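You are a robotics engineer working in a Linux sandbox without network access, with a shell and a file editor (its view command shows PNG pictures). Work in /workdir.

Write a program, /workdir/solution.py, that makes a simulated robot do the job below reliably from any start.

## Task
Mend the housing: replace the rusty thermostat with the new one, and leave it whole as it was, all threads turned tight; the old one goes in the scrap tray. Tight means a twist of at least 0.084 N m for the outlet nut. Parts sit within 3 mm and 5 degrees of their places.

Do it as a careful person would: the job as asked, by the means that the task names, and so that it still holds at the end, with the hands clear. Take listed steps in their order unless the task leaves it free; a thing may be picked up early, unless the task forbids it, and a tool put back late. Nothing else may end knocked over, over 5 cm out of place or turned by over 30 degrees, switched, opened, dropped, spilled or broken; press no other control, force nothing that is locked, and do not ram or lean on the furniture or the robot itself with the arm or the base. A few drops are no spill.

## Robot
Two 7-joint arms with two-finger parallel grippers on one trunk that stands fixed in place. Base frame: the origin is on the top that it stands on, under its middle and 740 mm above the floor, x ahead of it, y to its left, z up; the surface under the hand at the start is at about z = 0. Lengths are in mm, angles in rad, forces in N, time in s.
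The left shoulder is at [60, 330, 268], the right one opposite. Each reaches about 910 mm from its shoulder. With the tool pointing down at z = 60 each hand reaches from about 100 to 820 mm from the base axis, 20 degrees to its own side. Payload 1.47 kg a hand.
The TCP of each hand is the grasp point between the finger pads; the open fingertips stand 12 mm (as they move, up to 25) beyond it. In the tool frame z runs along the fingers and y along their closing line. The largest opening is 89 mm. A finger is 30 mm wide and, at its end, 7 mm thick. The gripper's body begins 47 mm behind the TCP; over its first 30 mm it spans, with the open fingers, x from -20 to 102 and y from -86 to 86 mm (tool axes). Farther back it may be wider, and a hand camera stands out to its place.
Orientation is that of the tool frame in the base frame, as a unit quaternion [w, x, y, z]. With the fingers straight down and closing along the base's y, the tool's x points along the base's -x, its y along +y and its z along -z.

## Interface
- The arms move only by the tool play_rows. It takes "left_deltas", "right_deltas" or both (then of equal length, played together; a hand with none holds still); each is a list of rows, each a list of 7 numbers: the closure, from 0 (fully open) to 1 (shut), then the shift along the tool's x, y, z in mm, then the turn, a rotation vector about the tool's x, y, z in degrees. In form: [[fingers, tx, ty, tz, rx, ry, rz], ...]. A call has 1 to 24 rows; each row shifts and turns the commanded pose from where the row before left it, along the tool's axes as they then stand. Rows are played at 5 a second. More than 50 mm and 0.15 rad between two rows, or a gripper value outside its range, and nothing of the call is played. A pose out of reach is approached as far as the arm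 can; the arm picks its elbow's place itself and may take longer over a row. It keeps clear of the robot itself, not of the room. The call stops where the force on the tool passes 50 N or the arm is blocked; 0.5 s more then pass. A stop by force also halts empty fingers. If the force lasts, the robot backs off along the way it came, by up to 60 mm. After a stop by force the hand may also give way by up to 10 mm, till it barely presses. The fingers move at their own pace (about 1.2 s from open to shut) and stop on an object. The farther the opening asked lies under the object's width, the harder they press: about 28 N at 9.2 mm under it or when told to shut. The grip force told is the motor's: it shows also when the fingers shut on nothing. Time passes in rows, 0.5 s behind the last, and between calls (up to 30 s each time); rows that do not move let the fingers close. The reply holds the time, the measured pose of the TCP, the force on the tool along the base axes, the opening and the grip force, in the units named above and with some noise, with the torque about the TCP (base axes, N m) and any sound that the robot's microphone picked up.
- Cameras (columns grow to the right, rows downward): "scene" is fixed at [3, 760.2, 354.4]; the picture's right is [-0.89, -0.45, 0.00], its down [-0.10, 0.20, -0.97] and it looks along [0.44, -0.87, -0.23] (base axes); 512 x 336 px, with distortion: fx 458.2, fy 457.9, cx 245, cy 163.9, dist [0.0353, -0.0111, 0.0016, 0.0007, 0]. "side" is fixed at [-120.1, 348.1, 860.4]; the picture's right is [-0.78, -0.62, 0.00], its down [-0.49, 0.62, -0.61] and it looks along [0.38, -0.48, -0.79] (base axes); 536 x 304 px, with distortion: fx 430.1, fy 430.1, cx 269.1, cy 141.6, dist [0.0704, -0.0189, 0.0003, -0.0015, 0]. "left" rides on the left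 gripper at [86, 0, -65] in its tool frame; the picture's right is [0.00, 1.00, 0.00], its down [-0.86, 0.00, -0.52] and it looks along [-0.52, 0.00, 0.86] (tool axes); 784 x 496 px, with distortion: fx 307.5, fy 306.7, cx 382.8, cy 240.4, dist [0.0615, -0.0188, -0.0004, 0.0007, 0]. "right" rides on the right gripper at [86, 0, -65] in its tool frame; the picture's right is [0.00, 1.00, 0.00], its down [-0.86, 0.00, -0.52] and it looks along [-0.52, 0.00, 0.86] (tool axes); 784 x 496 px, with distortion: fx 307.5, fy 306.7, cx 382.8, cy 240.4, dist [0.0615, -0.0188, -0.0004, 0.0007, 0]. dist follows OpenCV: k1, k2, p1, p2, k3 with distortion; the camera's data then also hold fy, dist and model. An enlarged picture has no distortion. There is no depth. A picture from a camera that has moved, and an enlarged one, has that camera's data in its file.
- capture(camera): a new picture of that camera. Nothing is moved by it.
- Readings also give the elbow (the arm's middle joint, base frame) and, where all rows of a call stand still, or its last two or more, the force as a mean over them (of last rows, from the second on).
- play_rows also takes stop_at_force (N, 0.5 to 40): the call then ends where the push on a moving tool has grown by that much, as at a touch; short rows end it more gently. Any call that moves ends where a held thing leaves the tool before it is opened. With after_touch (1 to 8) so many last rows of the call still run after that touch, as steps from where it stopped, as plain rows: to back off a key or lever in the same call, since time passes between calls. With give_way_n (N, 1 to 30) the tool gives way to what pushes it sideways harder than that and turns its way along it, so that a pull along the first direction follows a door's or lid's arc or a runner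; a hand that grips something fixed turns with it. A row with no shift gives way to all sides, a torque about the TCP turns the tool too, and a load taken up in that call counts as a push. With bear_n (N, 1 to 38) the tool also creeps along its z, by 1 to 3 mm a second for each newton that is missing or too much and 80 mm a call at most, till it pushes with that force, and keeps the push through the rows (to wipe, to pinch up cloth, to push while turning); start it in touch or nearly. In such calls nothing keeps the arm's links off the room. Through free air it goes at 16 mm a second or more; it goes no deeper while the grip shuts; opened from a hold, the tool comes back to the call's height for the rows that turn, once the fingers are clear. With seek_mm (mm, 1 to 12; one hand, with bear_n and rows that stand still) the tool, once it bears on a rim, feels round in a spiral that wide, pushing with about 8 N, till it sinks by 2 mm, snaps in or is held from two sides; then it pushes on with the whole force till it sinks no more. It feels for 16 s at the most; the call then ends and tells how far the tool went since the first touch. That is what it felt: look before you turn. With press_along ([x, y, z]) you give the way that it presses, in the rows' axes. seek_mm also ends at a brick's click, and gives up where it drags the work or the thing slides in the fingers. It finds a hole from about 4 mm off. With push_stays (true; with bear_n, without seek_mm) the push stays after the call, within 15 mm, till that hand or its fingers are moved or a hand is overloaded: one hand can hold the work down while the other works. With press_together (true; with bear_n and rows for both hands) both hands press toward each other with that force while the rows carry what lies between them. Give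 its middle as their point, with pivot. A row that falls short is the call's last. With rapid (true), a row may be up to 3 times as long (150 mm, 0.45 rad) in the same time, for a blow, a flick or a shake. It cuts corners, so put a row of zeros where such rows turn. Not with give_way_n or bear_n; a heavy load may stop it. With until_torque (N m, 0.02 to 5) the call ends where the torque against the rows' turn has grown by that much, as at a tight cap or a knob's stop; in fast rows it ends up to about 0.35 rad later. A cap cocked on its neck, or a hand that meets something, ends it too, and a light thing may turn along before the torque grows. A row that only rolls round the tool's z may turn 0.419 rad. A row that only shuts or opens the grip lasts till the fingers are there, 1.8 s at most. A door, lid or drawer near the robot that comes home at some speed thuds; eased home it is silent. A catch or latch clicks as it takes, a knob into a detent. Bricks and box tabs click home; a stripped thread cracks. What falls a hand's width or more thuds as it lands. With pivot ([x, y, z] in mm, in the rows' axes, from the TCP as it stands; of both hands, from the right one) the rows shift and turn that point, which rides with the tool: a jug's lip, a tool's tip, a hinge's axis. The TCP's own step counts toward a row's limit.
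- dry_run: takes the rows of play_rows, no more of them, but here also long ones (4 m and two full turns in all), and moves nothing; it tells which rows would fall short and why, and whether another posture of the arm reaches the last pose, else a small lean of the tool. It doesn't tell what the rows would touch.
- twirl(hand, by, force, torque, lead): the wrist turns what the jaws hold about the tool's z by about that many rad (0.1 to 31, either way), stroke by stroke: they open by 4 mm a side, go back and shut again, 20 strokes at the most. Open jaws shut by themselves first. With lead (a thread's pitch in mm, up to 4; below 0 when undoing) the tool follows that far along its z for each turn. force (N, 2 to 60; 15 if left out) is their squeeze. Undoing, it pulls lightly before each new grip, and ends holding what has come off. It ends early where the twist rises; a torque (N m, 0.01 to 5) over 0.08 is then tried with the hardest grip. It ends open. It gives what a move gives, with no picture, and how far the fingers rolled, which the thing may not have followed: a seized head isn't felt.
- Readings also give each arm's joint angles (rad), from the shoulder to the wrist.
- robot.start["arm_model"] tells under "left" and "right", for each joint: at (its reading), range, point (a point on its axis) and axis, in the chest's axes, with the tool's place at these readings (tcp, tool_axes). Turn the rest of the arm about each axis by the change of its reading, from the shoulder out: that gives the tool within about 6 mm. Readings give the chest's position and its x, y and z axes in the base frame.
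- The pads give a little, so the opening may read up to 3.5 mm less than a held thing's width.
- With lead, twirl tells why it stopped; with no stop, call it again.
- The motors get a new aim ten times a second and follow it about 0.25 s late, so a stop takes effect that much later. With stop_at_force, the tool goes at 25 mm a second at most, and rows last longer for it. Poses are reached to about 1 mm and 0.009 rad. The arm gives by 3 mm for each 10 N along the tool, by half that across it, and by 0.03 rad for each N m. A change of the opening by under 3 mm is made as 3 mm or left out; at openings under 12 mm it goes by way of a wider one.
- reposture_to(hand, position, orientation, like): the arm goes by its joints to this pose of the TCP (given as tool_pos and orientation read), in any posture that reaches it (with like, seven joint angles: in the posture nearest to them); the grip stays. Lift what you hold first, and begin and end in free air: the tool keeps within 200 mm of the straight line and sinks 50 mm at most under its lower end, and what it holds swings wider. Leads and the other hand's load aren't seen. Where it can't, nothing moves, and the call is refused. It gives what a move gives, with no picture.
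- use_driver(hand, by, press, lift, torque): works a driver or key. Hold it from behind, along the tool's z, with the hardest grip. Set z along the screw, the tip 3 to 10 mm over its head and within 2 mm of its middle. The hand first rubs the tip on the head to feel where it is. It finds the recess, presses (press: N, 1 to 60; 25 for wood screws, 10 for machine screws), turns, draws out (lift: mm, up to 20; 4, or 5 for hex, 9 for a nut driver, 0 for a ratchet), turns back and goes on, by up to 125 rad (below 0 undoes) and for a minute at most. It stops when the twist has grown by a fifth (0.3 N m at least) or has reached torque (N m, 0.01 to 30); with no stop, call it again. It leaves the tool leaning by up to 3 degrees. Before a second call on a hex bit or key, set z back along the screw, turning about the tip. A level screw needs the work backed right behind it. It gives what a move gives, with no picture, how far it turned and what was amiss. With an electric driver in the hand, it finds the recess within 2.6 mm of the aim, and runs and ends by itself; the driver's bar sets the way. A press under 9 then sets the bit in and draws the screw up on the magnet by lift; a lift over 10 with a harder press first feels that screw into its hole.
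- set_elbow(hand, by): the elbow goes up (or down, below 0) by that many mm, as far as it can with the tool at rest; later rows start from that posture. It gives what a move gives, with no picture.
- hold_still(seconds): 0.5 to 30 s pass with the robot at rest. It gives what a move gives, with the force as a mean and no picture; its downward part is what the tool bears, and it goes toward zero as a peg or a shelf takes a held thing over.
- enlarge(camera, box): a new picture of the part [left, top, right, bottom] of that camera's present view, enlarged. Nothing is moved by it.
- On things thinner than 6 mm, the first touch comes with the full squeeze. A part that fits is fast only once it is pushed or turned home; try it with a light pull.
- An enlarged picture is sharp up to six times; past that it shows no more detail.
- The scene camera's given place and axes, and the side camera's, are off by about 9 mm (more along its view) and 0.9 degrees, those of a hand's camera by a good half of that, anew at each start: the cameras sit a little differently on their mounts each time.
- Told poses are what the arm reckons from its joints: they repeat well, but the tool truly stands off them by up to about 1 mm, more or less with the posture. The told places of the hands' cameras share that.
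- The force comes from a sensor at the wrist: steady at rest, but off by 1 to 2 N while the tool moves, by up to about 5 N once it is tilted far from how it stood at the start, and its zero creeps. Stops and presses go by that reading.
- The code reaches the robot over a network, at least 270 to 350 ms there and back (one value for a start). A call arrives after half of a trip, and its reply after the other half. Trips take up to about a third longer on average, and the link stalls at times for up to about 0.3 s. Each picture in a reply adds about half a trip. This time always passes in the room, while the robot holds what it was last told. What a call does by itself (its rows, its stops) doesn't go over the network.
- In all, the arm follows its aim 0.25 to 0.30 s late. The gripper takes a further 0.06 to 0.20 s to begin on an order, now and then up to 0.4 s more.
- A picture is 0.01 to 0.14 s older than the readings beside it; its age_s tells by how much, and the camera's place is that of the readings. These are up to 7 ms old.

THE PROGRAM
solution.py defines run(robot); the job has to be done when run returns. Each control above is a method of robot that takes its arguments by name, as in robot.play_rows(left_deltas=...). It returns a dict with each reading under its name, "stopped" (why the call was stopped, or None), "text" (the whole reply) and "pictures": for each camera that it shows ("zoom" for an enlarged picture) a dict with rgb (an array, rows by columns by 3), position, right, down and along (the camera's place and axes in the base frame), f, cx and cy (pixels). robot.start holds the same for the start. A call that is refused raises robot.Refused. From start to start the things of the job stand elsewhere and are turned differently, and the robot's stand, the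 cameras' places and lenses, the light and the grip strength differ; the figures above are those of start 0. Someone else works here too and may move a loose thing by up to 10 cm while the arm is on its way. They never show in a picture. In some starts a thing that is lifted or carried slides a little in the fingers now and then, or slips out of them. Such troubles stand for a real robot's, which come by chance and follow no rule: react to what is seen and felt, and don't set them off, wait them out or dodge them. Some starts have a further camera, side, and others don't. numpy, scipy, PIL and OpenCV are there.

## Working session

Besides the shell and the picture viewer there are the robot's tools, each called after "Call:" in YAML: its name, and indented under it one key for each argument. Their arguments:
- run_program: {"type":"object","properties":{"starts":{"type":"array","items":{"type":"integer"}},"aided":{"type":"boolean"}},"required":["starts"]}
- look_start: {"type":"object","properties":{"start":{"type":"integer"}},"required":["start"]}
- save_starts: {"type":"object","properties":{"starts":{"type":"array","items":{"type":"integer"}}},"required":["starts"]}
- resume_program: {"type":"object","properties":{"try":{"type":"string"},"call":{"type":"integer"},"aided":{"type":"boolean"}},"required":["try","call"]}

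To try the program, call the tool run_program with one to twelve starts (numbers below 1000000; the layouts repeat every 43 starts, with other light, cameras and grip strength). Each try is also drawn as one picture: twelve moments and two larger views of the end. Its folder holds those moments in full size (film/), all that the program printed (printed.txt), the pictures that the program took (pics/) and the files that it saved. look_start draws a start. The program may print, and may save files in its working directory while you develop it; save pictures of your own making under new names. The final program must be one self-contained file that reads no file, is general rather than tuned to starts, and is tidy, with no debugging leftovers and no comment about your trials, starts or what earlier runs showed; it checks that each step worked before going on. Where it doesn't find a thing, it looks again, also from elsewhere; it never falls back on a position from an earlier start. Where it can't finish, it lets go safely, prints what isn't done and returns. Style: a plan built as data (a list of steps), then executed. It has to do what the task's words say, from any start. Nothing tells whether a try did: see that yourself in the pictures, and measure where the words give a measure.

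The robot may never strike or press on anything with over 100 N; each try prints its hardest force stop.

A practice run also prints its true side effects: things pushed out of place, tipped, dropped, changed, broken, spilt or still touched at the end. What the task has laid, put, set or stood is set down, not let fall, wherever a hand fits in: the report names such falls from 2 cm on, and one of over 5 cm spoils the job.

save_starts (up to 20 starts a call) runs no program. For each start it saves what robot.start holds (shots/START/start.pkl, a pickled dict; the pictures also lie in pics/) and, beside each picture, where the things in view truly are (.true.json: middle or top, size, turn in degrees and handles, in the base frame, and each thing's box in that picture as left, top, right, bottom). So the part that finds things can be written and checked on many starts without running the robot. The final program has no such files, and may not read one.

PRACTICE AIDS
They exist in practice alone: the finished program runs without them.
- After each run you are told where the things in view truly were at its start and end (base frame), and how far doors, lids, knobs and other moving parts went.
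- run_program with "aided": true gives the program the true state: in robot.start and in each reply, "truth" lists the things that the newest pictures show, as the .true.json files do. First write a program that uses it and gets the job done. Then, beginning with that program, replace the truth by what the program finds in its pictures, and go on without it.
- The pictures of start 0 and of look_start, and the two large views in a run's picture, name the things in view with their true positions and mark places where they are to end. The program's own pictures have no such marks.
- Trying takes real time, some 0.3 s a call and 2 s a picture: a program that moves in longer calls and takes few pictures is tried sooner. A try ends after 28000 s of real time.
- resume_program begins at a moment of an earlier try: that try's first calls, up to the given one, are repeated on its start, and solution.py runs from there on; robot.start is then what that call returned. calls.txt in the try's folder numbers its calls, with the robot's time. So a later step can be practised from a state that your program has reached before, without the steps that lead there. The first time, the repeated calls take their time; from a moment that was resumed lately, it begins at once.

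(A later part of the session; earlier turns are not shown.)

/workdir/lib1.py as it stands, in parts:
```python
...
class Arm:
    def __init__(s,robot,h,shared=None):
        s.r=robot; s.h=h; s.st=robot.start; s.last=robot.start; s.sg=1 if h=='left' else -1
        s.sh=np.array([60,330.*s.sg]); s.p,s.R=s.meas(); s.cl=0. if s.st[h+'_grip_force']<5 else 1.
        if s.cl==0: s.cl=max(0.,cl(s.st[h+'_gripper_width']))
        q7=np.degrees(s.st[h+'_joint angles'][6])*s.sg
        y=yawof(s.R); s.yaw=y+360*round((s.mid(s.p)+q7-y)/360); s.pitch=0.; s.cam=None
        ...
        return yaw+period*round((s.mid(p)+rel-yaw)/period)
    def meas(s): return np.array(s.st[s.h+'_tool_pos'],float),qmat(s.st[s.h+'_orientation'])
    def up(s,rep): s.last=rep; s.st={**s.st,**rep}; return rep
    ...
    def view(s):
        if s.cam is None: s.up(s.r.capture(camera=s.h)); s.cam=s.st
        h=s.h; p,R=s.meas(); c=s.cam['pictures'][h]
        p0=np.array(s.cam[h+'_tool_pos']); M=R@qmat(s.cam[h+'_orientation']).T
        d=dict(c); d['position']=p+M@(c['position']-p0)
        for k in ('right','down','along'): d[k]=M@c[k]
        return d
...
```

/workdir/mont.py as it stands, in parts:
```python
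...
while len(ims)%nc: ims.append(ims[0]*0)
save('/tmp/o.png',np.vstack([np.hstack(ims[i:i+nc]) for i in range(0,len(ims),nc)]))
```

View /tmp/o1.png

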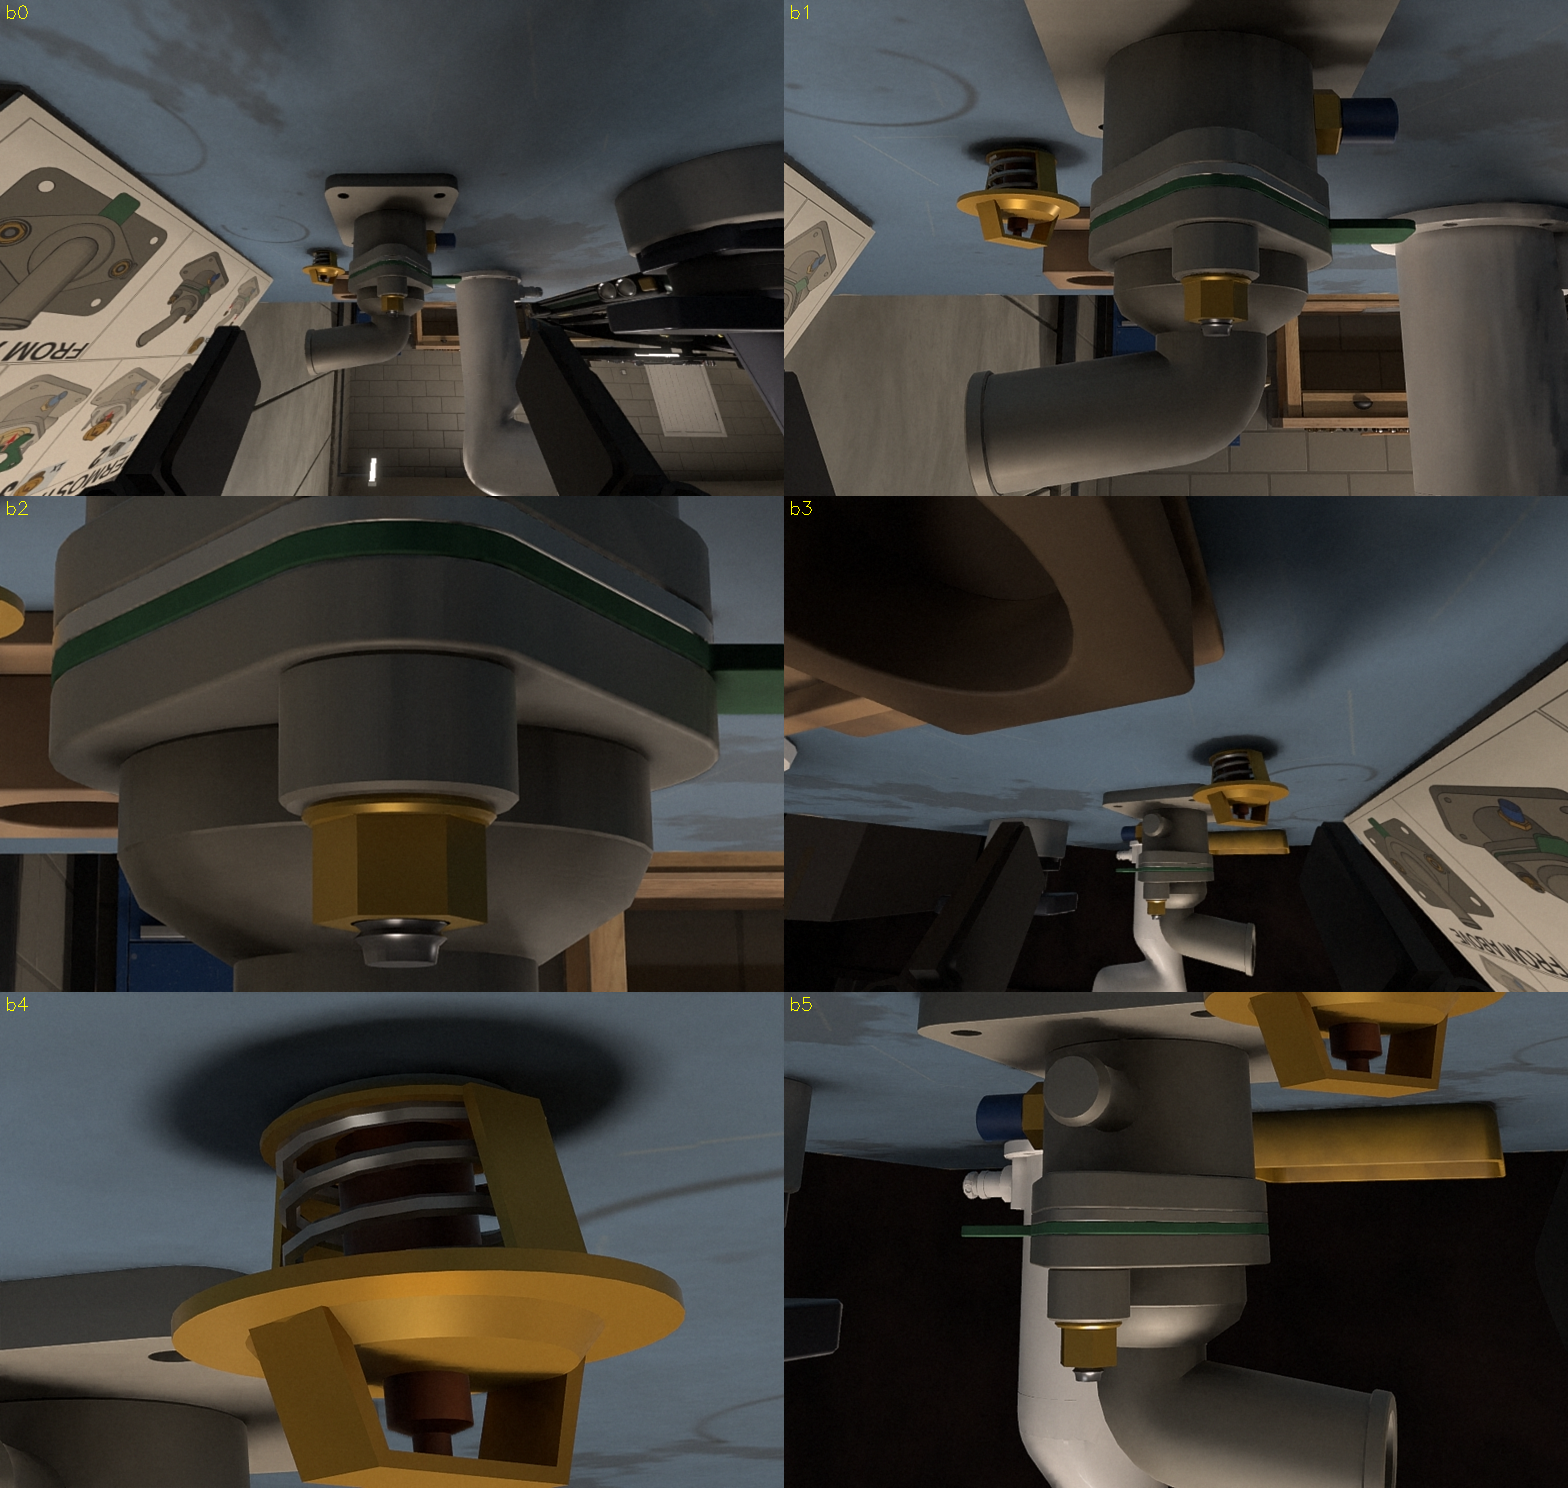

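View /tmp/o2.png

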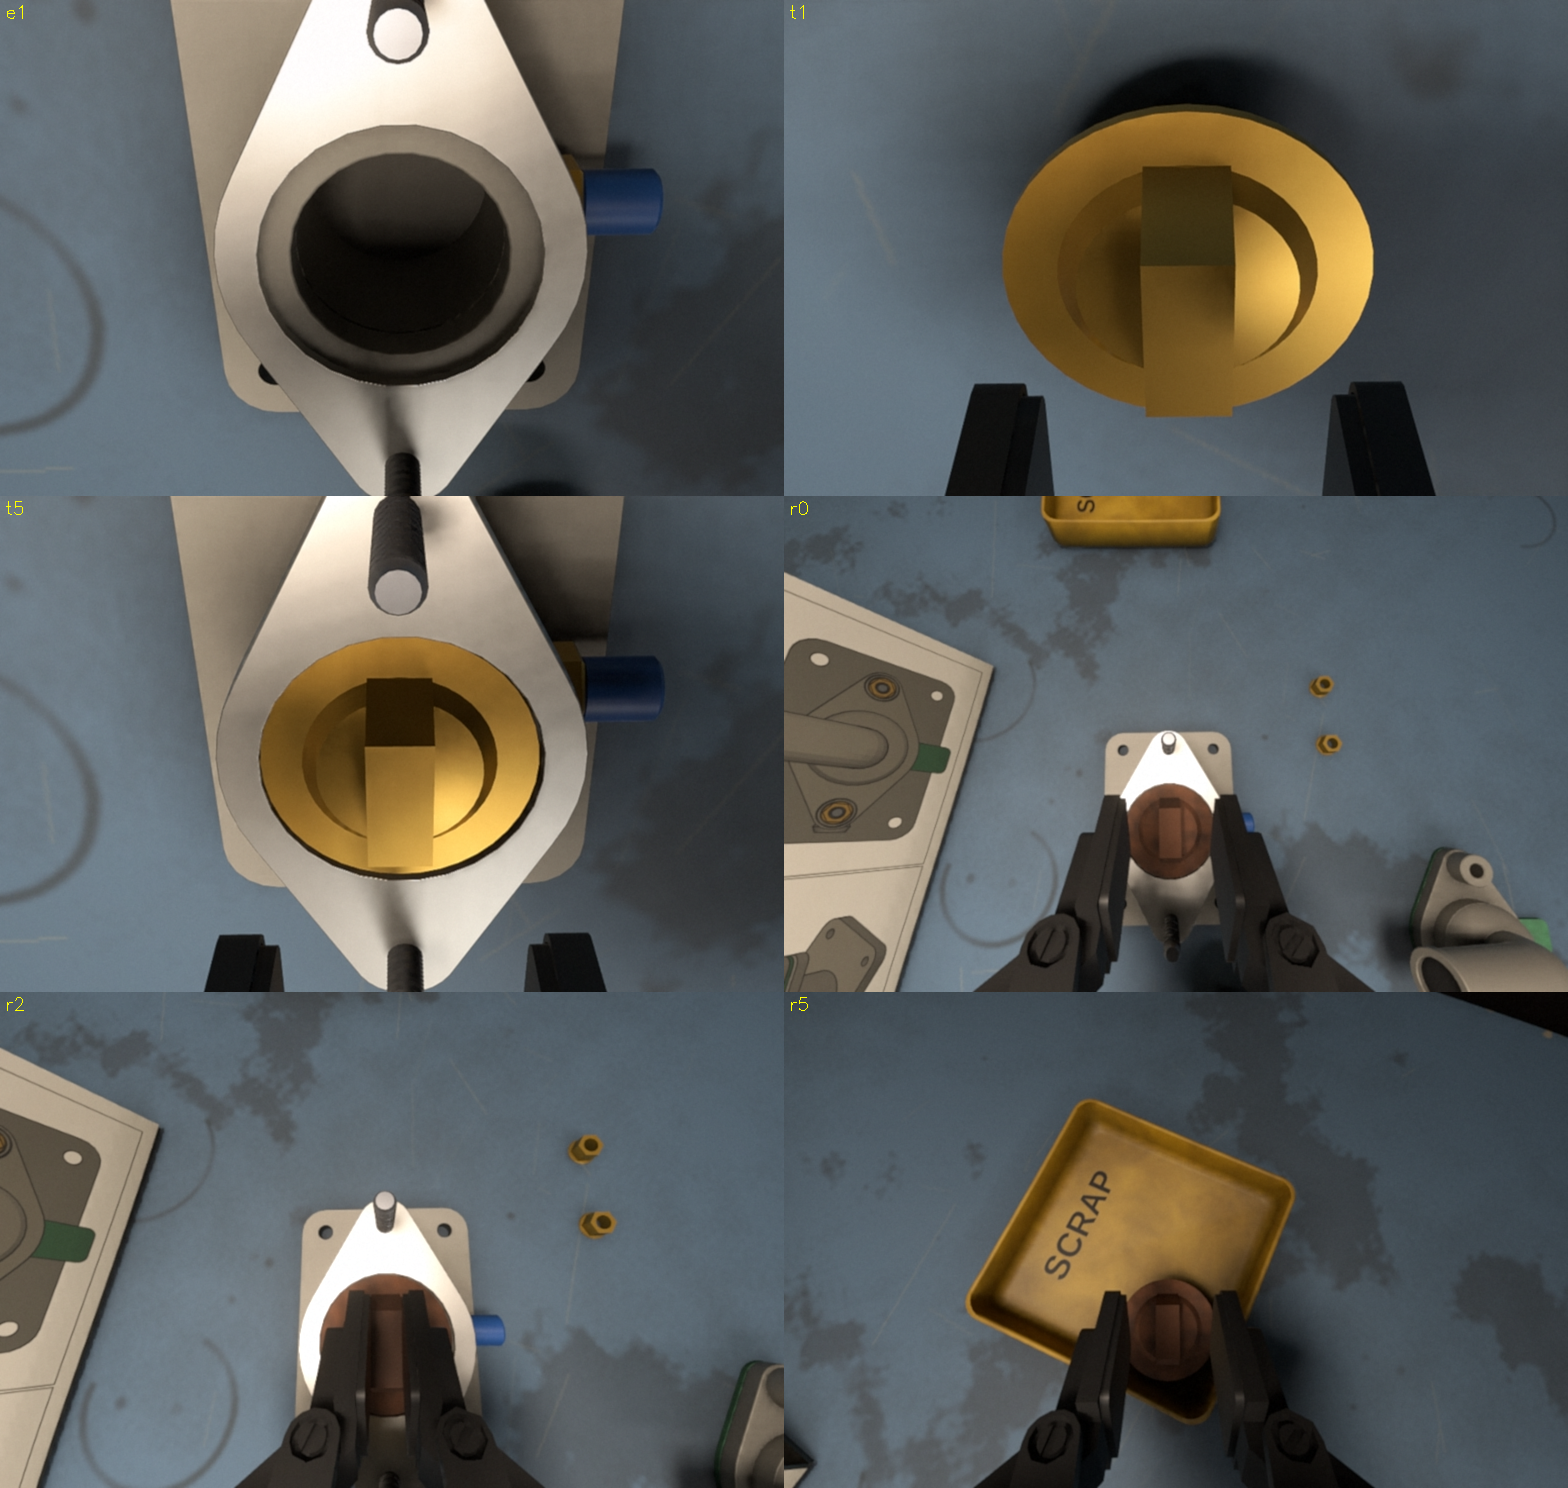

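```bash
mkdir -p /workdir/src && cd /workdir/src && cat > 00_head.py <<'E'
"""Replace the rusty thermostat of the housing with the new one.

One arm does the job with its hand camera. Parts are found by their colours and
then measured by fitting the edges of simple solid models to the pictures.
Lengths are in mm, angles in degrees, and a pose is a 4 x 4 matrix.
"""
import math

import cv2
import numpy as np
from scipy.spatial.transform import Rotation


# ---------------------------------------------------------------- poses

def pose_of(position=(0, 0, 0), turn=(0, 0, 0)):
    """The pose with this position and rotation vector."""
    pose = np.eye(4)
    pose[:3, :3] = Rotation.from_rotvec(turn, degrees=True).as_matrix()
    pose[:3, 3] = position
    return pose


def upright(x, y, z, yaw=0.0):
    return pose_of((x, y, z), (0, 0, yaw))


def pointing_down(position, yaw, pitch=0.0):
    """A tool pose; at yaw 0 the camera is on the -x side, and pitch leans the fingers to it."""
    return upright(*position, yaw) @ pose_of(turn=(0, 180 + pitch, 0))


def shifted(pose, dx=0.0, dy=0.0, dz=0.0):
    return pose_of((dx, dy, dz)) @ pose


def nudged(pose, step):
    """The pose shifted by step[:3] and turned about its own origin by step[3:], in base axes."""
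    moved = pose_of(turn=step[3:6]) @ pose
    moved[:3, 3] = pose[:3, 3] + step[:3]
    return moved


def inverse(pose):
    return np.linalg.inv(pose)


def apply(pose, points):
    return np.asarray(points, float) @ pose[:3, :3].T + pose[:3, 3]


def turn_of(pose):
    return Rotation.from_matrix(pose[:3, :3]).as_rotvec(degrees=True)


def yaw_of(pose):
    return math.degrees(math.atan2(-pose[0, 1], pose[1, 1]))


def tilt_of(pose):
    return math.degrees(math.acos(np.clip(pose[2, 2], -1, 1)))


def wrap(angle, period=360.0):
    return (angle + period / 2) % period - period / 2


def length(vector):
    return float(np.linalg.norm(vector))


def unit(vectors):
    return vectors / (np.linalg.norm(vectors, axis=-1, keepdims=True) + 1e-12)


def apart(a, b):
    """The level distance between two poses."""
    return length(a[:2, 3] - b[:2, 3])


E
cat > 10_solids.py <<'E'
# ---------------------------------------------------------------- models of the parts

def ring(z, *circles, sides=40):
    """The outline at height z that is drawn tight round circles (x, y, radius)."""
    angles = (np.arange(sides) + 0.5) * 2 * math.pi / sides
    ways = np.c_[np.cos(angles), np.sin(angles)]
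    circles = np.array(circles, float)
    outer = circles[np.argmax(ways @ circles[:, :2].T + circles[:, 2], axis=1)]
    radii = outer[:, 2:] / math.cos(math.pi / sides)
    return np.c_[outer[:, :2] + radii * ways, np.full(sides, float(z))]


def oblong(z, x0, x1, y0, y1, radius=0.0):
    corners = [(x, y, radius) for x in (x0 + radius, x1 - radius) for y in (y0 + radius, y1 - radius)]
    if radius:
        return ring(z, *corners, sides=24)
    return np.array([(x1, y1, z), (x0, y1, z), (x0, y0, z), (x1, y0, z)], float)


def edge_points(starts, ends, faces_a, faces_b, sharp):
    """Rows of point, direction, the two faces' normals and sharpness, about 2 mm apart."""
    counts = np.maximum(1, np.round(np.linalg.norm(ends - starts, axis=1) / 2.03)).astype(int)
    index = np.repeat(np.arange(len(starts)), counts)
    share = np.concatenate([(np.arange(n) + 0.5) / n for n in counts])[:, None]
    way = (ends - starts)[index]
    sharp = np.broadcast_to(sharp, len(starts))
    return np.c_[starts[index] + share * way, unit(way), faces_a[index], faces_b[index], sharp[index]]


class Model:
    """Convex solids that hide one another, their edges, and patches of colour."""

    def __init__(self, solids=(), edges=None, patches=()):
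        self.solids = list(solids)
        self.edges = np.zeros((0, 13)) if edges is None else edges
        self.patches = list(patches)

    def __add__(self, other):
        return Model(self.solids + other.solids, np.r_[self.edges, other.edges], self.patches + other.patches)

    def at(self, pose):
        turn, edges = pose[:3, :3], self.edges.copy()
        edges[:, :12] = (edges[:, :12].reshape(-1, 3) @ turn.T).reshape(-1, 12)
        edges[:, :3] += pose[:3, 3]
        back = inverse(pose)
        return Model([planes @ back for planes in self.solids], edges,
                     [(colour, apply(pose, points)) for colour, points in self.patches])

    def blind(self):
        """The same solids as a mere screen."""
        return Model(self.solids)

    def hides(self, points, eye):
        hidden = np.zeros(len(points), bool)
        for planes in self.solids:
            height = points @ planes[:, :3].T + planes[:, 3] + 0.1
            rate = (eye - points) @ planes[:, :3].T + 1e-9
            crossing = -height / rate
            enters = np.where(rate < 0, crossing, 0).max(axis=1)
            leaves = np.where(rate > 0, crossing, 1).min(axis=1)
            hidden |= np.maximum(enters, 0) < np.minimum(leaves, 1)
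        return hidden

    def outline(self, eye):
        """The edge rows that are seen from a place."""
        sight = unit(eye - self.edges[:, :3])
        a = (self.edges[:, 6:9] * sight).sum(axis=1) > 0
        b = (self.edges[:, 9:12] * sight).sum(axis=1) > 0
        sharp = self.edges[:, 12]
        edges = self.edges[((a != b) & (sharp >= 0)) | (a & b & (sharp > 0))]
        return edges[~self.hides(edges[:, :3], eye)]


def solid(low, high, rims=(0, 1)):
    """The body between two rings; a rim shows always (1), as an outline only (0) or never (-1)."""
    after = lambda rows: np.roll(rows, -1, axis=0)
    sides = unit(np.cross(after(high) - low, high - after(low)))
    caps = [sign * unit(np.cross(r - r.mean(axis=0), after(r) - r).sum(axis=0))
            for sign, r in ((-1, low), (1, high))]
    normals = np.r_[sides, caps]
    planes = np.c_[normals, -(normals @ np.r_[low, high].T).max(axis=1)]
    edges = [edge_points(r, after(r), sides, np.tile(cap, (len(r), 1)), rim)
             for r, cap, rim in zip((low, high), caps, rims)]
    corner = (sides * after(sides)).sum(axis=1) < 0.7
    edges.append(edge_points(after(low), after(high), sides, after(sides), corner))
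    return Model([planes], np.concatenate(edges))


def prism(outline, top, rims=(0, 1)):
    return solid(outline, np.c_[outline[:, :2], np.full(len(outline), float(top))], rims)


def hole(outline):
    """A line on a face that looks up."""
    up = np.tile([0.0, 0.0, 1.0], (len(outline), 1))
    return Model(edges=edge_points(outline, np.roll(outline, -1, axis=0), up, up, 1))


def patch(colour, *points):
    return Model(patches=[(colour, np.concatenate([np.atleast_2d(p) for p in points]).astype(float))])


def total(models):
    return sum(models, Model())


E
cat > /workdir/dims.py <<'E'
from eng import *
D=dict(pl_u=70,pl_v=50,pl_r=10,pl_z=8,h_u=56,h_v=37,h_r=4.5,body=33,fl_r=36,fl_e=12,st=49,fl_z0=50,fl_z=62,rec=27.6,bore=21,stud_r=4,tip_r=3.3,tip_z=98.5,
 sen_r=7,sen_z=30,sen_v=58,
 o_t=9,boss=10.5,boss_z=20,boss_h=4.6,dome=28.5,dome_z=19,neck_z=31,pipe=16,el_z=35,el_R=15,el_a=78,end=60,lip=17.3,
 tab_u=12,tab_v=60,tab_r=5,g_in=22.5,
 n_af=6.5,n_fl=8.2,n_flz=1.2,n_h=4,n_z=10,
 t_r=27,t_z=27,t_z0=25,t_c0=18.5,t_c1=15.5,t_cz=31,b_w=6,b_l0=19,b_l1=14,b_z=42,t_foot=16,
 tr=75,tr_z=30,tr_r=10,tr_in=71,tr_b=72)
class O: pass
def models(D):
    d=O(); d.__dict__.update(D); M={}
    flange=lambda z: ring(z,(0,0,d.fl_r),(-d.st,0,d.fl_e),(d.st,0,d.fl_e),sides=64)
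    studs=total(prism(ring(d.fl_z,(u,0,d.stud_r),sides=16),d.tip_z-1.5,(0,0))+solid(ring(d.tip_z-1.5,(u,0,d.stud_r),sides=16),ring(d.tip_z,(u,0,d.tip_r),sides=16),(-1,1)) for u in(-d.st,d.st))
    M['housing']=(prism(oblong(0,-d.pl_u,d.pl_u,-d.pl_v,d.pl_v,d.pl_r),d.pl_z,(-1,1))
      +total(hole(ring(d.pl_z,(u,v,d.h_r),sides=16)) for u in(-d.h_u,d.h_u) for v in(-d.h_v,d.h_v))
      +prism(ring(d.pl_z,(0,0,d.body)),d.fl_z0,(-1,-1))+prism(flange(d.fl_z0),d.fl_z)+hole(ring(d.fl_z,(0,0,d.rec)))+studs
      +prism(ring(30,(0,0,d.sen_r),sides=20),d.sen_v).at(pose_of((0,0,d.sen_z),(90,0,0))))
    M['gasket']=prism(flange(0),3)+prism(oblong(0,-d.tab_u,d.tab_u,-d.tab_v,-20,d.tab_r),3,(-1,1))+hole(ring(3,(0,0,d.g_in)))
    sec=lambda r: ring(0,(0,0,r),sides=32)
    bend=[pose_of((0,d.el_R,d.el_z),(-a,0,0))@pose_of((0,-d.el_R,0)) for a in np.linspace(0,d.el_a,6)]
    path=[pose_of((0,0,d.neck_z))]+bend+[bend[-1]@pose_of((0,0,d.end-5))]
    M['outlet']=(prism(flange(0),d.o_t)
      +total(prism(ring(d.o_t,(u,0,d.boss),sides=28),d.boss_z)+hole(ring(d.boss_z,(u,0,d.boss_h),sides=20)) for u in(-d.st,d.st))
      +prism(ring(d.o_t,(0,0,d.dome)),d.dome_z,(0,0))+solid(ring(d.dome_z,(0,0,d.dome)),ring(d.neck_z,(0,0,d.pipe)),(-1,-1))
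      +total(solid(apply(a,sec(d.pipe)),apply(b,sec(d.pipe)),(-1,-1)) for a,b in zip(path,path[1:]))
      +prism(sec(d.lip),5,(0,0)).at(path[-1]))
    M['nut']=prism(ring(0,(0,0,d.n_fl),sides=24),d.n_flz,(-1,1))+prism(ring(d.n_flz,(0,0,d.n_af),sides=6)@upright(0,0,0,30)[:3,:3].T,d.n_z)+hole(ring(d.n_z,(0,0,d.n_h),sides=16))
    M['thermostat']=(prism(ring(d.t_z0,(0,0,d.t_r),sides=60),d.t_z)+solid(ring(d.t_z,(0,0,d.t_c0)),ring(d.t_cz,(0,0,d.t_c1)),(-1,0))
      +solid(oblong(d.t_z,-d.b_l0,d.b_l0,-d.b_w,d.b_w),oblong(d.b_z,-d.b_l1,d.b_l1,-d.b_w,d.b_w),(-1,1))+prism(ring(0,(0,0,d.t_foot)),d.t_z0).blind())
    M['tray']=solid(oblong(0,-d.tr_b,d.tr_b,-d.tr_b,d.tr_b,d.tr_r),oblong(d.tr_z,-d.tr,d.tr,-d.tr,d.tr,d.tr_r))
    return M
E
cat > /workdir/src/20_view.py <<'E'
# ---------------------------------------------------------------- pictures

class View:
    """A picture with its camera's pose and the things that stand in its way."""

    def __init__(self, picture, pose, screen):
        self.pose, self.screen = pose, screen
        self.focal = np.array([picture["f"], picture.get("fy", picture["f"])])
        self.centre = np.array([picture["cx"], picture["cy"]])
        self.dist = np.array(picture.get("dist", np.zeros(5)), float)
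        self.rgb = np.asarray(picture["rgb"])
        self.size = np.array(self.rgb.shape[1::-1])
        smooth = cv2.GaussianBlur(self.rgb.astype(np.float32), (0, 0), 0.6)
        self.tone = np.log(smooth + 25)

    @property
    def eye(self):
        return self.pose[:3, 3]

    def project(self, points, pose=None):
        """Pixel places; points outside the field of view go far off the picture."""
        pose = self.pose if pose is None else pose
        local = (points - pose[:3, 3]) @ pose[:3, :3]
        depth = np.maximum(local[:, 2], 1e-3)
        x, y = local[:, 0] / depth, local[:, 1] / depth
        k1, k2, p1, p2, _ = self.dist
        r = np.minimum(x * x + y * y, 3.0)
        gain = 1 + k1 * r + k2 * r * r
        x, y = np.clip(x, -9, 9), np.clip(y, -9, 9)
        bent = np.c_[x * gain + 2 * p1 * x * y + p2 * (r + 2 * x * x),
                     y * gain + 2 * p2 * x * y + p1 * (r + 2 * y * y)]
        return bent * self.focal + self.centre

    def inside(self, pixels, margin=2):
        return ((pixels > margin) & (pixels < self.size - 1 - margin)).all(axis=1)

    def contrast(self, pixels, normals, reach):
        """How strongly the colour changes across each line, every half pixel within reach."""
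        offsets = np.arange(-reach - 0.5, reach + 0.6, 0.5)
        across = pixels[:, None] + offsets[:, None] * normals[:, None]
        along = (normals[:, ::-1] * (1, -1))[:, None]
        tone = sum(cv2.remap(self.tone, (across + k * along).astype(np.float32), None, cv2.INTER_LINEAR,
                             borderMode=cv2.BORDER_REPLICATE) for k in (-1, 0, 1)) / 3
        change = tone[:, 2:] - tone[:, :-2]
        grey = change.mean(axis=2)
        return np.sqrt(grey ** 2 + 3 * ((change - grey[..., None]) ** 2).sum(axis=2))


class Lines:
    """The edges of a model that a view should show, and the contrast found across them."""

    def __init__(self, view, model, pose, reach, screen):
        edges = model.outline(apply(inverse(pose), view.eye))
        points, ways = apply(pose, edges[:, :3]), edges[:, 3:6] @ pose[:3, :3].T
        pixels = view.project(points)
        along = view.project(points + 0.1 * ways) - pixels
        shown = view.inside(pixels, 4) & (np.linalg.norm(along, axis=1) > 0.02)
        shown[shown] = ~(view.screen + screen).hides(points[shown], view.eye)
        self.view, self.reach, self.origin = view, reach, pose[:3, 3]
        self.points, self.pixels = points[shown], pixels[shown]
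        self.normals = unit(along[shown])[:, ::-1] * (1, -1)
        self.contrast = (view.contrast(self.pixels, self.normals, reach) if shown.any()
                         else np.zeros((0, int(4 * reach + 1))))

    def slopes(self, pivot=None, axes=None):
        """Pixels across each line for a shift by 1 mm and a turn by 1 degree about each axis."""
        pivot = self.origin if pivot is None else pivot
        axes = np.eye(3) if axes is None else axes
        moves = [axis + 0 * self.points for axis in axes]
        moves += [np.cross(axis, self.points - pivot) * math.pi / 180 for axis in axes]
        return np.stack([((self.view.project(self.points + 0.1 * move) - self.pixels) * self.normals).sum(axis=1)
                         for move in moves], axis=1) * 10

    def matches(self):
        """For each line, the offset of the likeliest edge in the picture and how clear it is."""
        c = self.contrast
        offsets = np.arange(1, c.shape[1] - 1) * 0.5 - self.reach
        before, middle, after = c[:, :-2], c[:, 1:-1], c[:, 2:]
        peaks = np.where((middle >= before) & (middle > after), middle, 0)
        best = np.argmax(np.sqrt(peaks) * np.exp(-(offsets / self.reach) ** 2), axis=1)
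        pick = lambda table: table[np.arange(len(best)), best]
        bend = np.minimum(pick(before) - 2 * pick(middle) + pick(after), -1e-6)
        fine = np.clip(0.25 * (pick(before) - pick(after)) / bend, -0.25, 0.25)
        return offsets[best] + fine, np.clip((pick(peaks) - 0.02) / 0.06, 0, 1)


def robust_step(slopes, offsets, clarity, spread, drift):
    """The least-squares step that brings lines onto their edges, held by a prior."""
    step = np.zeros(slopes.shape[1])
    for scale in (2.0, 1.2, 0.8, 0.6):
        weights = clarity / (1 + ((offsets - slopes @ step) / scale) ** 2) ** 2
        prior = 1 / np.maximum(spread, 1e-4) ** 2
        step = np.linalg.solve(slopes.T @ (slopes * weights[:, None]) + np.diag(prior),
                               slopes.T @ (weights * offsets) - prior * drift)
    return step


def best_step(lines, spread):
    """The step within the spread that lays the lines on the most contrast."""
    slopes = np.concatenate([l.slopes() for l in lines])
    contrast = np.minimum(np.concatenate([l.contrast for l in lines]), 0.12).astype(np.float32)
    reach, rows = lines[0].reach, np.arange(len(slopes))[:, None]
    random, step = np.random.default_rng(0), np.zeros(6)
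    for share in (1.0, 0.5, 0.25, 0.12):
        blur = cv2.GaussianBlur(contrast, (31, 1), 0.5 + 0.5 * share * reach)
        blur[:, [0, -1]] = contrast.mean()
        trials = np.r_[[step], step + share * spread * random.normal(size=(500, 6))]
        columns = np.clip(np.round(2 * (slopes @ trials.T + reach)), 0, 4 * reach).astype(int)
        step = trials[np.argmax(blur[rows, columns].sum(axis=0))]
    return step


def fit(model, pose, views, spread, screen=Model(), reaches=(14, 6, 3, 2, 2)):
    """Refine a pose on the model's edges. Returns it and the share of the edges that were found.

    spread tells how far off the pose may be: mm along and degrees about the base axes."""
    spread, drift, support = np.array(spread, float), np.zeros(6), 0.0
    for reach in reaches:
        lines = [Lines(view, model, pose, reach, screen) for view in views]
        if sum(len(l.points) for l in lines) < 15:
            return pose, 0.0
        if reach > 4:
            step = best_step(lines, spread * reach / reaches[0])
        else:
            slopes = np.concatenate([l.slopes() for l in lines])
            offsets, clarity = np.concatenate([l.matches() for l in lines], axis=1)
            step = robust_step(slopes, offsets, clarity, spread, drift)
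            support = float(np.mean(clarity * (np.abs(offsets - slopes @ step) < 0.8)))
        pose, drift = nudged(pose, step), drift + step
    return pose, support


def fingers(opening):
    """The room that the fingers take up, in tool axes."""
    tip = 26 - max(0.0, opening - 30) ** 2 / 300
    inner = opening / 2 - 0.5
    finger = (solid(oblong(-12, -19, 20, inner, inner + 22), oblong(tip, -17, 17, inner, inner + 10))
              + solid(oblong(-47, -22, 30, inner, 90), oblong(-12, -19, 22, inner, inner + 26)))
    return (finger + finger.at(upright(0, 0, 0, 180))).blind()


E
cd /workdir; cat > mk.sh <<'E'
cat src/00_head.py src/10_solids.py src/20_view.py > eng.py
E
sh mk.sh; cat > dv.py <<'E'
from eng import *
import pickle
def campose(pic):
    T=np.eye(4); R=np.c_[pic['right'],pic['down'],pic['along']]; u,s,vt=np.linalg.svd(R); T[:3,:3]=u@vt; T[:3,3]=pic['position']; return T
CAM=np.eye(4); CAM[:3,:3]=np.c_[[0,1,0],[-.8565,0,-.5162],[-.5162,0,.8565]]; CAM[:3,3]=[86,0,-65]
def load(run,name,w=88.8):
    d=pickle.load(open(f'/workdir/runs/{run}/{name}.pkl','rb')); pic=d['pic']; T=campose(pic); st=d['st']; h=d.get('h')
    if h:
        w=st[h+'_gripper_width']; q=st[h+'_orientation']; tool=np.eye(4); tool[:3,:3]=Rotation.from_quat([*q[1:],q[0]]).as_matrix(); tool[:3,3]=st[h+'_tool_pos']
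    else: tool=T@inverse(CAM)
    v=View(pic,T,fingers(w).at(tool)); v.told=T; v.tool=tool; v.truth=st.get('truth',[]); v.name=run+'/'+name; v.w=w
    return v
def draw(v,items,scale=2,box=None,screen=Model(),pad=30):
    L=[Lines(v,m,p,2,screen) for m,p in items]
    px=np.concatenate([l.pixels for l in L])
    if box is None:
        if len(px)==0: box=[0,0,784,496]
        else:
            lo=np.maximum(px.min(0)-pad,0).astype(int); hi=np.minimum(px.max(0)+pad,v.size).astype(int); box=[*lo,*hi]
    x0,y0,x1,y1=box; scale=min(784/(x1-x0),600/(y1-y0))
    im=(255*(v.rgb[y0:y1,x0:x1]/255.)**0.75).astype(np.uint8)
    im=cv2.resize(im,None,fx=scale,fy=scale,interpolation=cv2.INTER_CUBIC)
    for l in L:
        if not len(l.pixels): continue
        o,c=l.matches()
        for p,oo,cc in zip(l.pixels,o,c):
            q=((p-[x0,y0]+0.5)*scale-0.5)*16
            cv2.circle(im,(int(q[0]),int(q[1])),16,(0,255,0) if cc>0.5 and abs(oo)<0.8 else (255,0,0),-1,cv2.LINE_AA,4)
    out=np.zeros((600,784,3),np.uint8); im=im[:600,:784]; out[:im.shape[0],:im.shape[1]]=im
    cv2.putText(out,getattr(v,'name',''),(5,18),0,0.6,(255,255,0),1)
    return out
def sheet(ims,nc=2,name='/tmp/o.png'):
    ims=list(ims)
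    while len(ims)%nc: ims.append(ims[0]*0)
    im=np.vstack([np.hstack(ims[i:i+nc]) for i in range(0,len(ims),nc)])
    if im.shape[1]>1600: im=cv2.resize(im,None,fx=1600/im.shape[1],fy=1600/im.shape[1],interpolation=cv2.INTER_AREA)
    cv2.imwrite(name,im[...,::-1])
E
cat > t1.py <<'E'
from dv import *
from dims import *
import time
M=models(D); S=49
asm=M['housing']+M['gasket'].at(upright(0,0,62))+M['outlet'].at(upright(0,0,65))+M['nut'].at(upright(49,0,85))+M['nut'].at(upright(-49,0,85))
ims=[]
for run,n in [('003_start0','a1'),('003_start0','a3'),('005_start0','b1'),('005_start0','b5')]:
    v=load(run,n); t=time.time()
    p,s=fit(asm,upright(230,50,0,-90),[v],[4,4,4,.7,.7,.7],reaches=(30,14,6,3,2,2)); print(n,p[:3,3].round(1),turn_of(p).round(2),s,time.time()-t)
    ims.append(draw(v,[(asm,p)]))
sheet(ims)
E
python3 t1.py
```

```text
a1 [231.9  50.9   5.2] [  0.38  -0.28 -90.02] 0.6494929750189318 0.36772918701171875
a3 [232.1  49.9   5.7] [-4.0e-02 -2.1e-01 -9.0e+01] 0.6286573251771136 0.32000017166137695
b1 [230.3  45.6   4.3] [  0.5   -0.91 -90.04] 0.49311201703876906 0.3198390007019043
b5 [232.8  51.7   6.2] [ -0.28  -0.18 -89.93] 0.5316896609150544 0.294785737991333
```

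View /tmp/o.png

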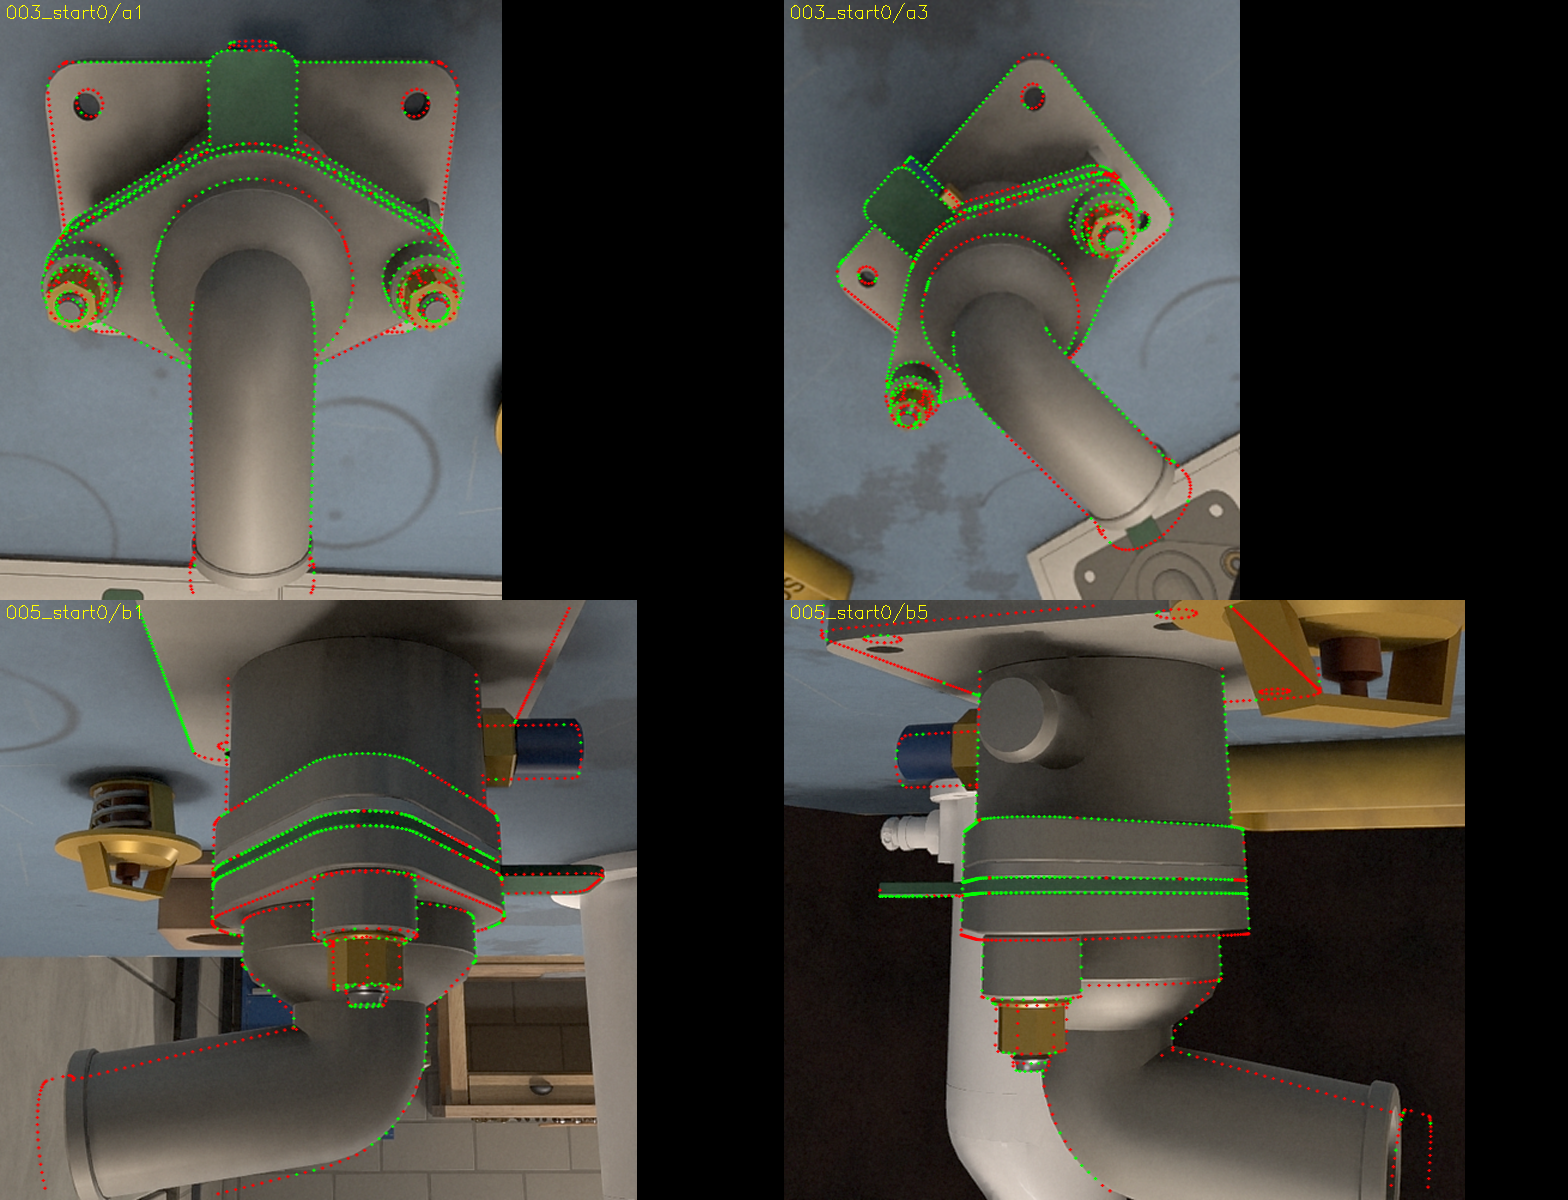

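```bash
cd /workdir; sed -i 's/@upright(0,0,0,30)\[:3,:3\].T//' dims.py; cat > t2.py <<'E'
from dv import *
from dims import *
import time,sys,json
D.update(pl_z=10,pl_r=12,o_t=8.3,dome_z=18,end=54,el_a=80,el_z=33,sen_z=29)
def groups(D):
    M=models(D); S=D['st']
    M['outg']=M['gasket'].at(upright(0,0,-3))+M['outlet']
    M['nonut']=M['housing']+M['outg'].at(upright(0,0,65))
    M['asm']=M['nonut']+M['nut'].at(upright(S,0,85))+M['nut'].at(upright(-S,0,85))
    M['rusty']=M['housing']+M['thermostat'].at(upright(0,0,35))
    return M
A=upright(230,50,0,-90); B=upright(550,30,0,0)
obs=[('003_start0',n,'asm',A) for n in('a0','a1','a2','a3')]+[('005_start0',n,'asm',A) for n in('b0','b1','b2','b3','b5')]
obs+=[('010_start3',n,'nonut',B) for n in('o0','held')]+[('010_start3',n,'rusty',B) for n in('g0','g1','g2','g3')]+[('011_start3',n,'rusty',B) for n in('r0','t4','t5')]+[('011_start3',n,'housing',B) for n in('e0','e1')]
obs+=[('010_start0',n,'rusty',A) for n in('g0','g1','g2','g3')]+[('010_start0','o0','nonut',A)]
obs+=[('010_start3','o5','outg',upright(470,-178,3,0))]
obs+=[('011_start3',n,'thermostat',upright(419,-10,0,159)) for n in('t0','t1')]
obs=[[load(r,n),m,p] for r,n,m,p in obs]
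M=groups(D)
for o in obs:
    zoom=o[0].focal[0]/307
    o[2],s=fit(M[o[1]],o[2],[o[0]],[4,4,4,.7,.7,.7],reaches=(int(14*zoom),int(7*zoom),6,3,2,2)); print(o[0].name,o[2][:3,3].round(1),turn_of(o[2]).round(2),round(s,2))
keys=[k for k in D if k not in('st','fl_z','t_z','t_foot','g_in','bore','el_R') and not k.startswith('tr')]
for it in range(8):
    M=groups(D); dM={}
    for k in keys:
        for e in (0.002,-0.002):
            D2=dict(D); D2[k]+=e; G=groups(D2)
            if all(G[m].edges.shape==M[m].edges.shape and np.abs(G[m].edges[:,:3]-M[m].edges[:,:3]).max()<0.1 for m in M): break
        else: print('skip',k); G=M
        dM[k]={m:(G[m].edges[:,:3]-M[m].edges[:,:3])/e for m in M}
    from scipy.spatial import cKDTree
    J=[];r=[];w=[]
    for i,o in enumerate(obs):
        v,m,p=o; zoom=v.focal[0]/307
        l=Lines(v,M[m],p,int((3 if it<4 else 2)*zoom**.7),Model()); off,c=l.matches()
        idx=cKDTree(apply(p,M[m].edges[:,:3])).query(l.points)[1]
        Jd=np.stack([((v.project(l.points+0.05*dM[k][m][idx]@p[:3,:3].T)-l.pixels)*l.normals).sum(1)/0.05 for k in keys],1)
        Jp=np.zeros((len(off),6*len(obs))); Jp[:,6*i:6*i+6]=l.slopes()
        z=zoom**.5; J.append(np.c_[Jd,Jp]/z); r.append(off/z); w.append(c)
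    J=np.concatenate(J);r=np.concatenate(r);w=np.concatenate(w)
    st=robust_step(J,r,w,np.array([1.]*len(keys)+[2,2,2,.3,.3,.3]*len(obs)),0)
    for k,s in zip(keys,st): D[k]=round(float(D[k]+s),3)
    for i,o in enumerate(obs): o[2]=nudged(o[2],st[len(keys)+6*i:][:6])
    print(it,np.mean(w*(np.abs(r-J@st)<0.5)))
print({k:round(v,2) for k,v in D.items()}); json.dump(D,open('D.json','w'))
M=groups(D)
for v,m,p in obs: print(v.name,p[:3,3].round(1),turn_of(p).round(2))
ims=[draw(v,[(M[m],p)]) for v,m,p in obs]
sheet([ims[i] for i in(1,5,6,8)],name='/tmp/o1.png'); sheet([ims[i] for i in(9,14,17,19,25,27)],name='/tmp/o2.png')
E
time python3 t2.py
```

```text
003_start0/a0 [231.5  50.4   5.7] [  0.11  -0.31 -89.97] 0.72
003_start0/a1 [231.5  50.7   5.9] [ 3.000e-02 -2.000e-01 -9.001e+01] 0.75
003_start0/a2 [231.5  50.4   5.4] [-1.000e-02 -3.200e-01 -9.003e+01] 0.68
003_start0/a3 [232.2  49.9   6.2] [ 5.000e-02 -2.400e-01 -9.006e+01] 0.69
005_start0/b0 [229.8  46.8   4. ] [  0.24  -0.42 -90.04] 0.77
005_start0/b1 [229.6  46.    4.5] [  0.22  -0.33 -89.98] 0.64
005_start0/b2 [229.4  45.4   4.5] [  0.13  -0.49 -89.85] 0.52
005_start0/b3 [232.   50.1   6.2] [ -0.57  -0.2  -89.87] 0.73
005_start0/b5 [231.7  48.9   6.2] [ -0.35  -0.17 -89.89] 0.6
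010_start3/o0 [549.2  29.9   7. ] [ 0.   -0.19  0.74] 0.64
010_start3/held [550.   30.2   7.4] [-0.14  0.25  0.79] 0.58
010_start3/g0 [549.4  29.6   7.7] [-0.04 -0.77  0.45] 0.62
010_start3/g1 [549.2  29.9   7.5] [-0.01 -0.49  0.67] 0.61
010_start3/g2 [550.5  29.5   7.7] [-0.33 -0.01  0.78] 0.67
010_start3/g3 [550.3  30.1   7.6] [0.19 0.13 0.77] 0.57
011_start3/r0 [544.5  28.1   6.2] [-0.23  0.28  0.72] 0.7
011_start3/t4 [549.4  29.2   7.7] [ 0.33 -0.14  0.82] 0.65
011_start3/t5 [549.4  28.9   7.8] [ 0.17 -0.32  0.87] 0.52
011_start3/e0 [550.3  29.1   8.3] [ 0.4  -0.17  0.73] 0.69
011_start3/e1 [549.5  29.2   7.7] [0.47 0.28 0.85] 0.64
010_start0/g0 [231.1  50.5   6.2] [ -0.19  -0.56 -89.99] 0.68
010_start0/g1 [231.2  50.6   6.1] [ -0.11  -0.47 -89.9 ] 0.61
010_start0/g2 [230.2  48.2   5.8] [ 8.000e-02 -4.000e-02 -8.987e+01] 0.65
010_start0/g3 [230.3  47.8   5.9] [ 3.000e-02 -1.500e-01 -8.984e+01] 0.57
010_start0/o0 [231.2  50.5   5.4] [-3.000e-02 -3.400e-01 -8.991e+01] 0.71
010_start3/o5 [ 469.2 -179.3   10.2] [-0.56 -0.17  0.6 ] 0.71
011_start3/t0 [419.2 -11.5   7.3] [  0.34   0.96 159.64] 0.72
011_start3/t1 [418.7 -11.3   7.3] [5.000e-02 4.900e-01 1.595e+02] 0.69
0 0.7160608
1 0.7294631
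2 0.7304412
3 0.7302567
4 0.73916364
5 0.7382559
6 0.7380332
7 0.73913646
{'pl_u': 70.09, 'pl_v': 50.02, 'pl_r': 14.54, 'pl_z': 10.91, 'h_u': 55.97, 'h_v': 35.97, 'h_r': 4.25, 'body': 32.78, 'fl_r': 35.84, 'fl_e': 11.87, 'st': 49, 'fl_z0': 50.07, 'fl_z': 62, 'rec': 27.51, 'bore': 21, 'stud_r': 3.81, 'tip_r': 3.0, 'tip_z': 98.54, 'sen_r': 7.22, 'sen_z': 28.03, 'sen_v': 57.32, 'o_t': 7.97, 'boss': 10.37, 'boss_z': 19.27, 'boss_h': 4.66, 'dome': 28.25, 'dome_z': 18.3, 'neck_z': 30.51, 'pipe': 15.83, 'el_z': 34.08, 'el_R': 15, 'el_a': 81.83, 'end': 52.72, 'lip': 16.92, 'tab_u': 12.04, 'tab_v': 59.99, 'tab_r': 5.43, 'g_in': 22.5, 'n_af': 6.51, 'n_fl': 8.38, 'n_flz': 0.79, 'n_h': 3.8, 'n_z': 10.01, 't_r': 27.51, 't_z': 27, 't_z0': 24.72, 't_c0': 18.1, 't_c1': 15.75, 't_cz': 31.46, 'b_w': 6.1, 'b_l0': 18.6, 'b_l1': 13.06, 'b_z': 42.17, 't_foot': 16, 'tr': 75, 'tr_z': 30, 'tr_r': 10, 'tr_in': 71, 'tr_b': 72}
003_start0/a0 [231.2  50.4   6.5] [ 5.000e-02 -2.500e-01 -8.996e+01]
003_start0/a1 [231.3  50.6   6.5] [ 4.0e-02 -2.5e-01 -9.0e+01]
003_start0/a2 [231.2  50.4   6.3] [ 1.000e-02 -2.600e-01 -9.003e+01]
003_start0/a3 [232.   49.8   6.8] [ -0.1   -0.31 -90.07]
005_start0/b0 [229.5  44.5   4.5] [ 4.000e-02 -3.400e-01 -8.999e+01]
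005_start0/b1 [229.3  45.1   4.5] [-1.000e-02 -2.800e-01 -8.997e+01]
005_start0/b2 [229.3  45.3   4.6] [ 8.0e-02 -2.7e-01 -9.0e+01]
005_start0/b3 [233.5  54.2   6.1] [ -0.27  -0.21 -90.14]
005_start0/b5 [233.3  52.9   6.1] [ -0.23  -0.14 -89.99]
010_start3/o0 [549.1  29.5   8.1] [-0.05 -0.13  0.78]
010_start3/held [550.2  30.5   8.2] [-0.02  0.    0.75]
010_start3/g0 [548.9  29.4   8. ] [-0.08 -0.19  0.76]
010_start3/g1 [548.8  29.7   7.9] [ 0.01 -0.09  0.78]
010_start3/g2 [550.5  30.    8.2] [-0.01  0.04  0.74]
010_start3/g3 [550.4  29.9   8.1] [-0.01  0.03  0.75]
011_start3/r0 [544.7  28.2   6.3] [-0.16 -0.07  0.66]
011_start3/t4 [549.3  29.    7.8] [ 0.08 -0.    0.79]
011_start3/t5 [549.4  28.8   8. ] [ 0.02 -0.11  0.81]
011_start3/e0 [550.2  28.8   8.6] [0.1  0.   0.73]
011_start3/e1 [550.1  28.8   8.3] [ 0.04 -0.05  0.76]
010_start0/g0 [230.8  50.7   6.5] [-2.000e-02 -3.300e-01 -8.986e+01]
010_start0/g1 [231.   50.8   6.5] [ 6.000e-02 -3.100e-01 -8.983e+01]
010_start0/g2 [230.2  48.1   6.2] [-6.000e-02 -9.000e-02 -8.988e+01]
010_start0/g3 [230.1  47.8   6.3] [-1.400e-01 -8.000e-02 -8.986e+01]
010_start0/o0 [231.   50.6   6.3] [ 1.00e-02 -2.70e-01 -8.99e+01]
010_start3/o5 [ 469.2 -179.6   11.4] [-0.3  -0.18  0.64]
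011_start3/t0 [417.9 -11.3   5.5] [ -0.34   1.69 159.85]
011_start3/t1 [417.6 -10.9   5.5] [ -0.52   0.66 159.5 ]
real	0m33.208s
user	0m39.990s
sys	0m0.898s
```

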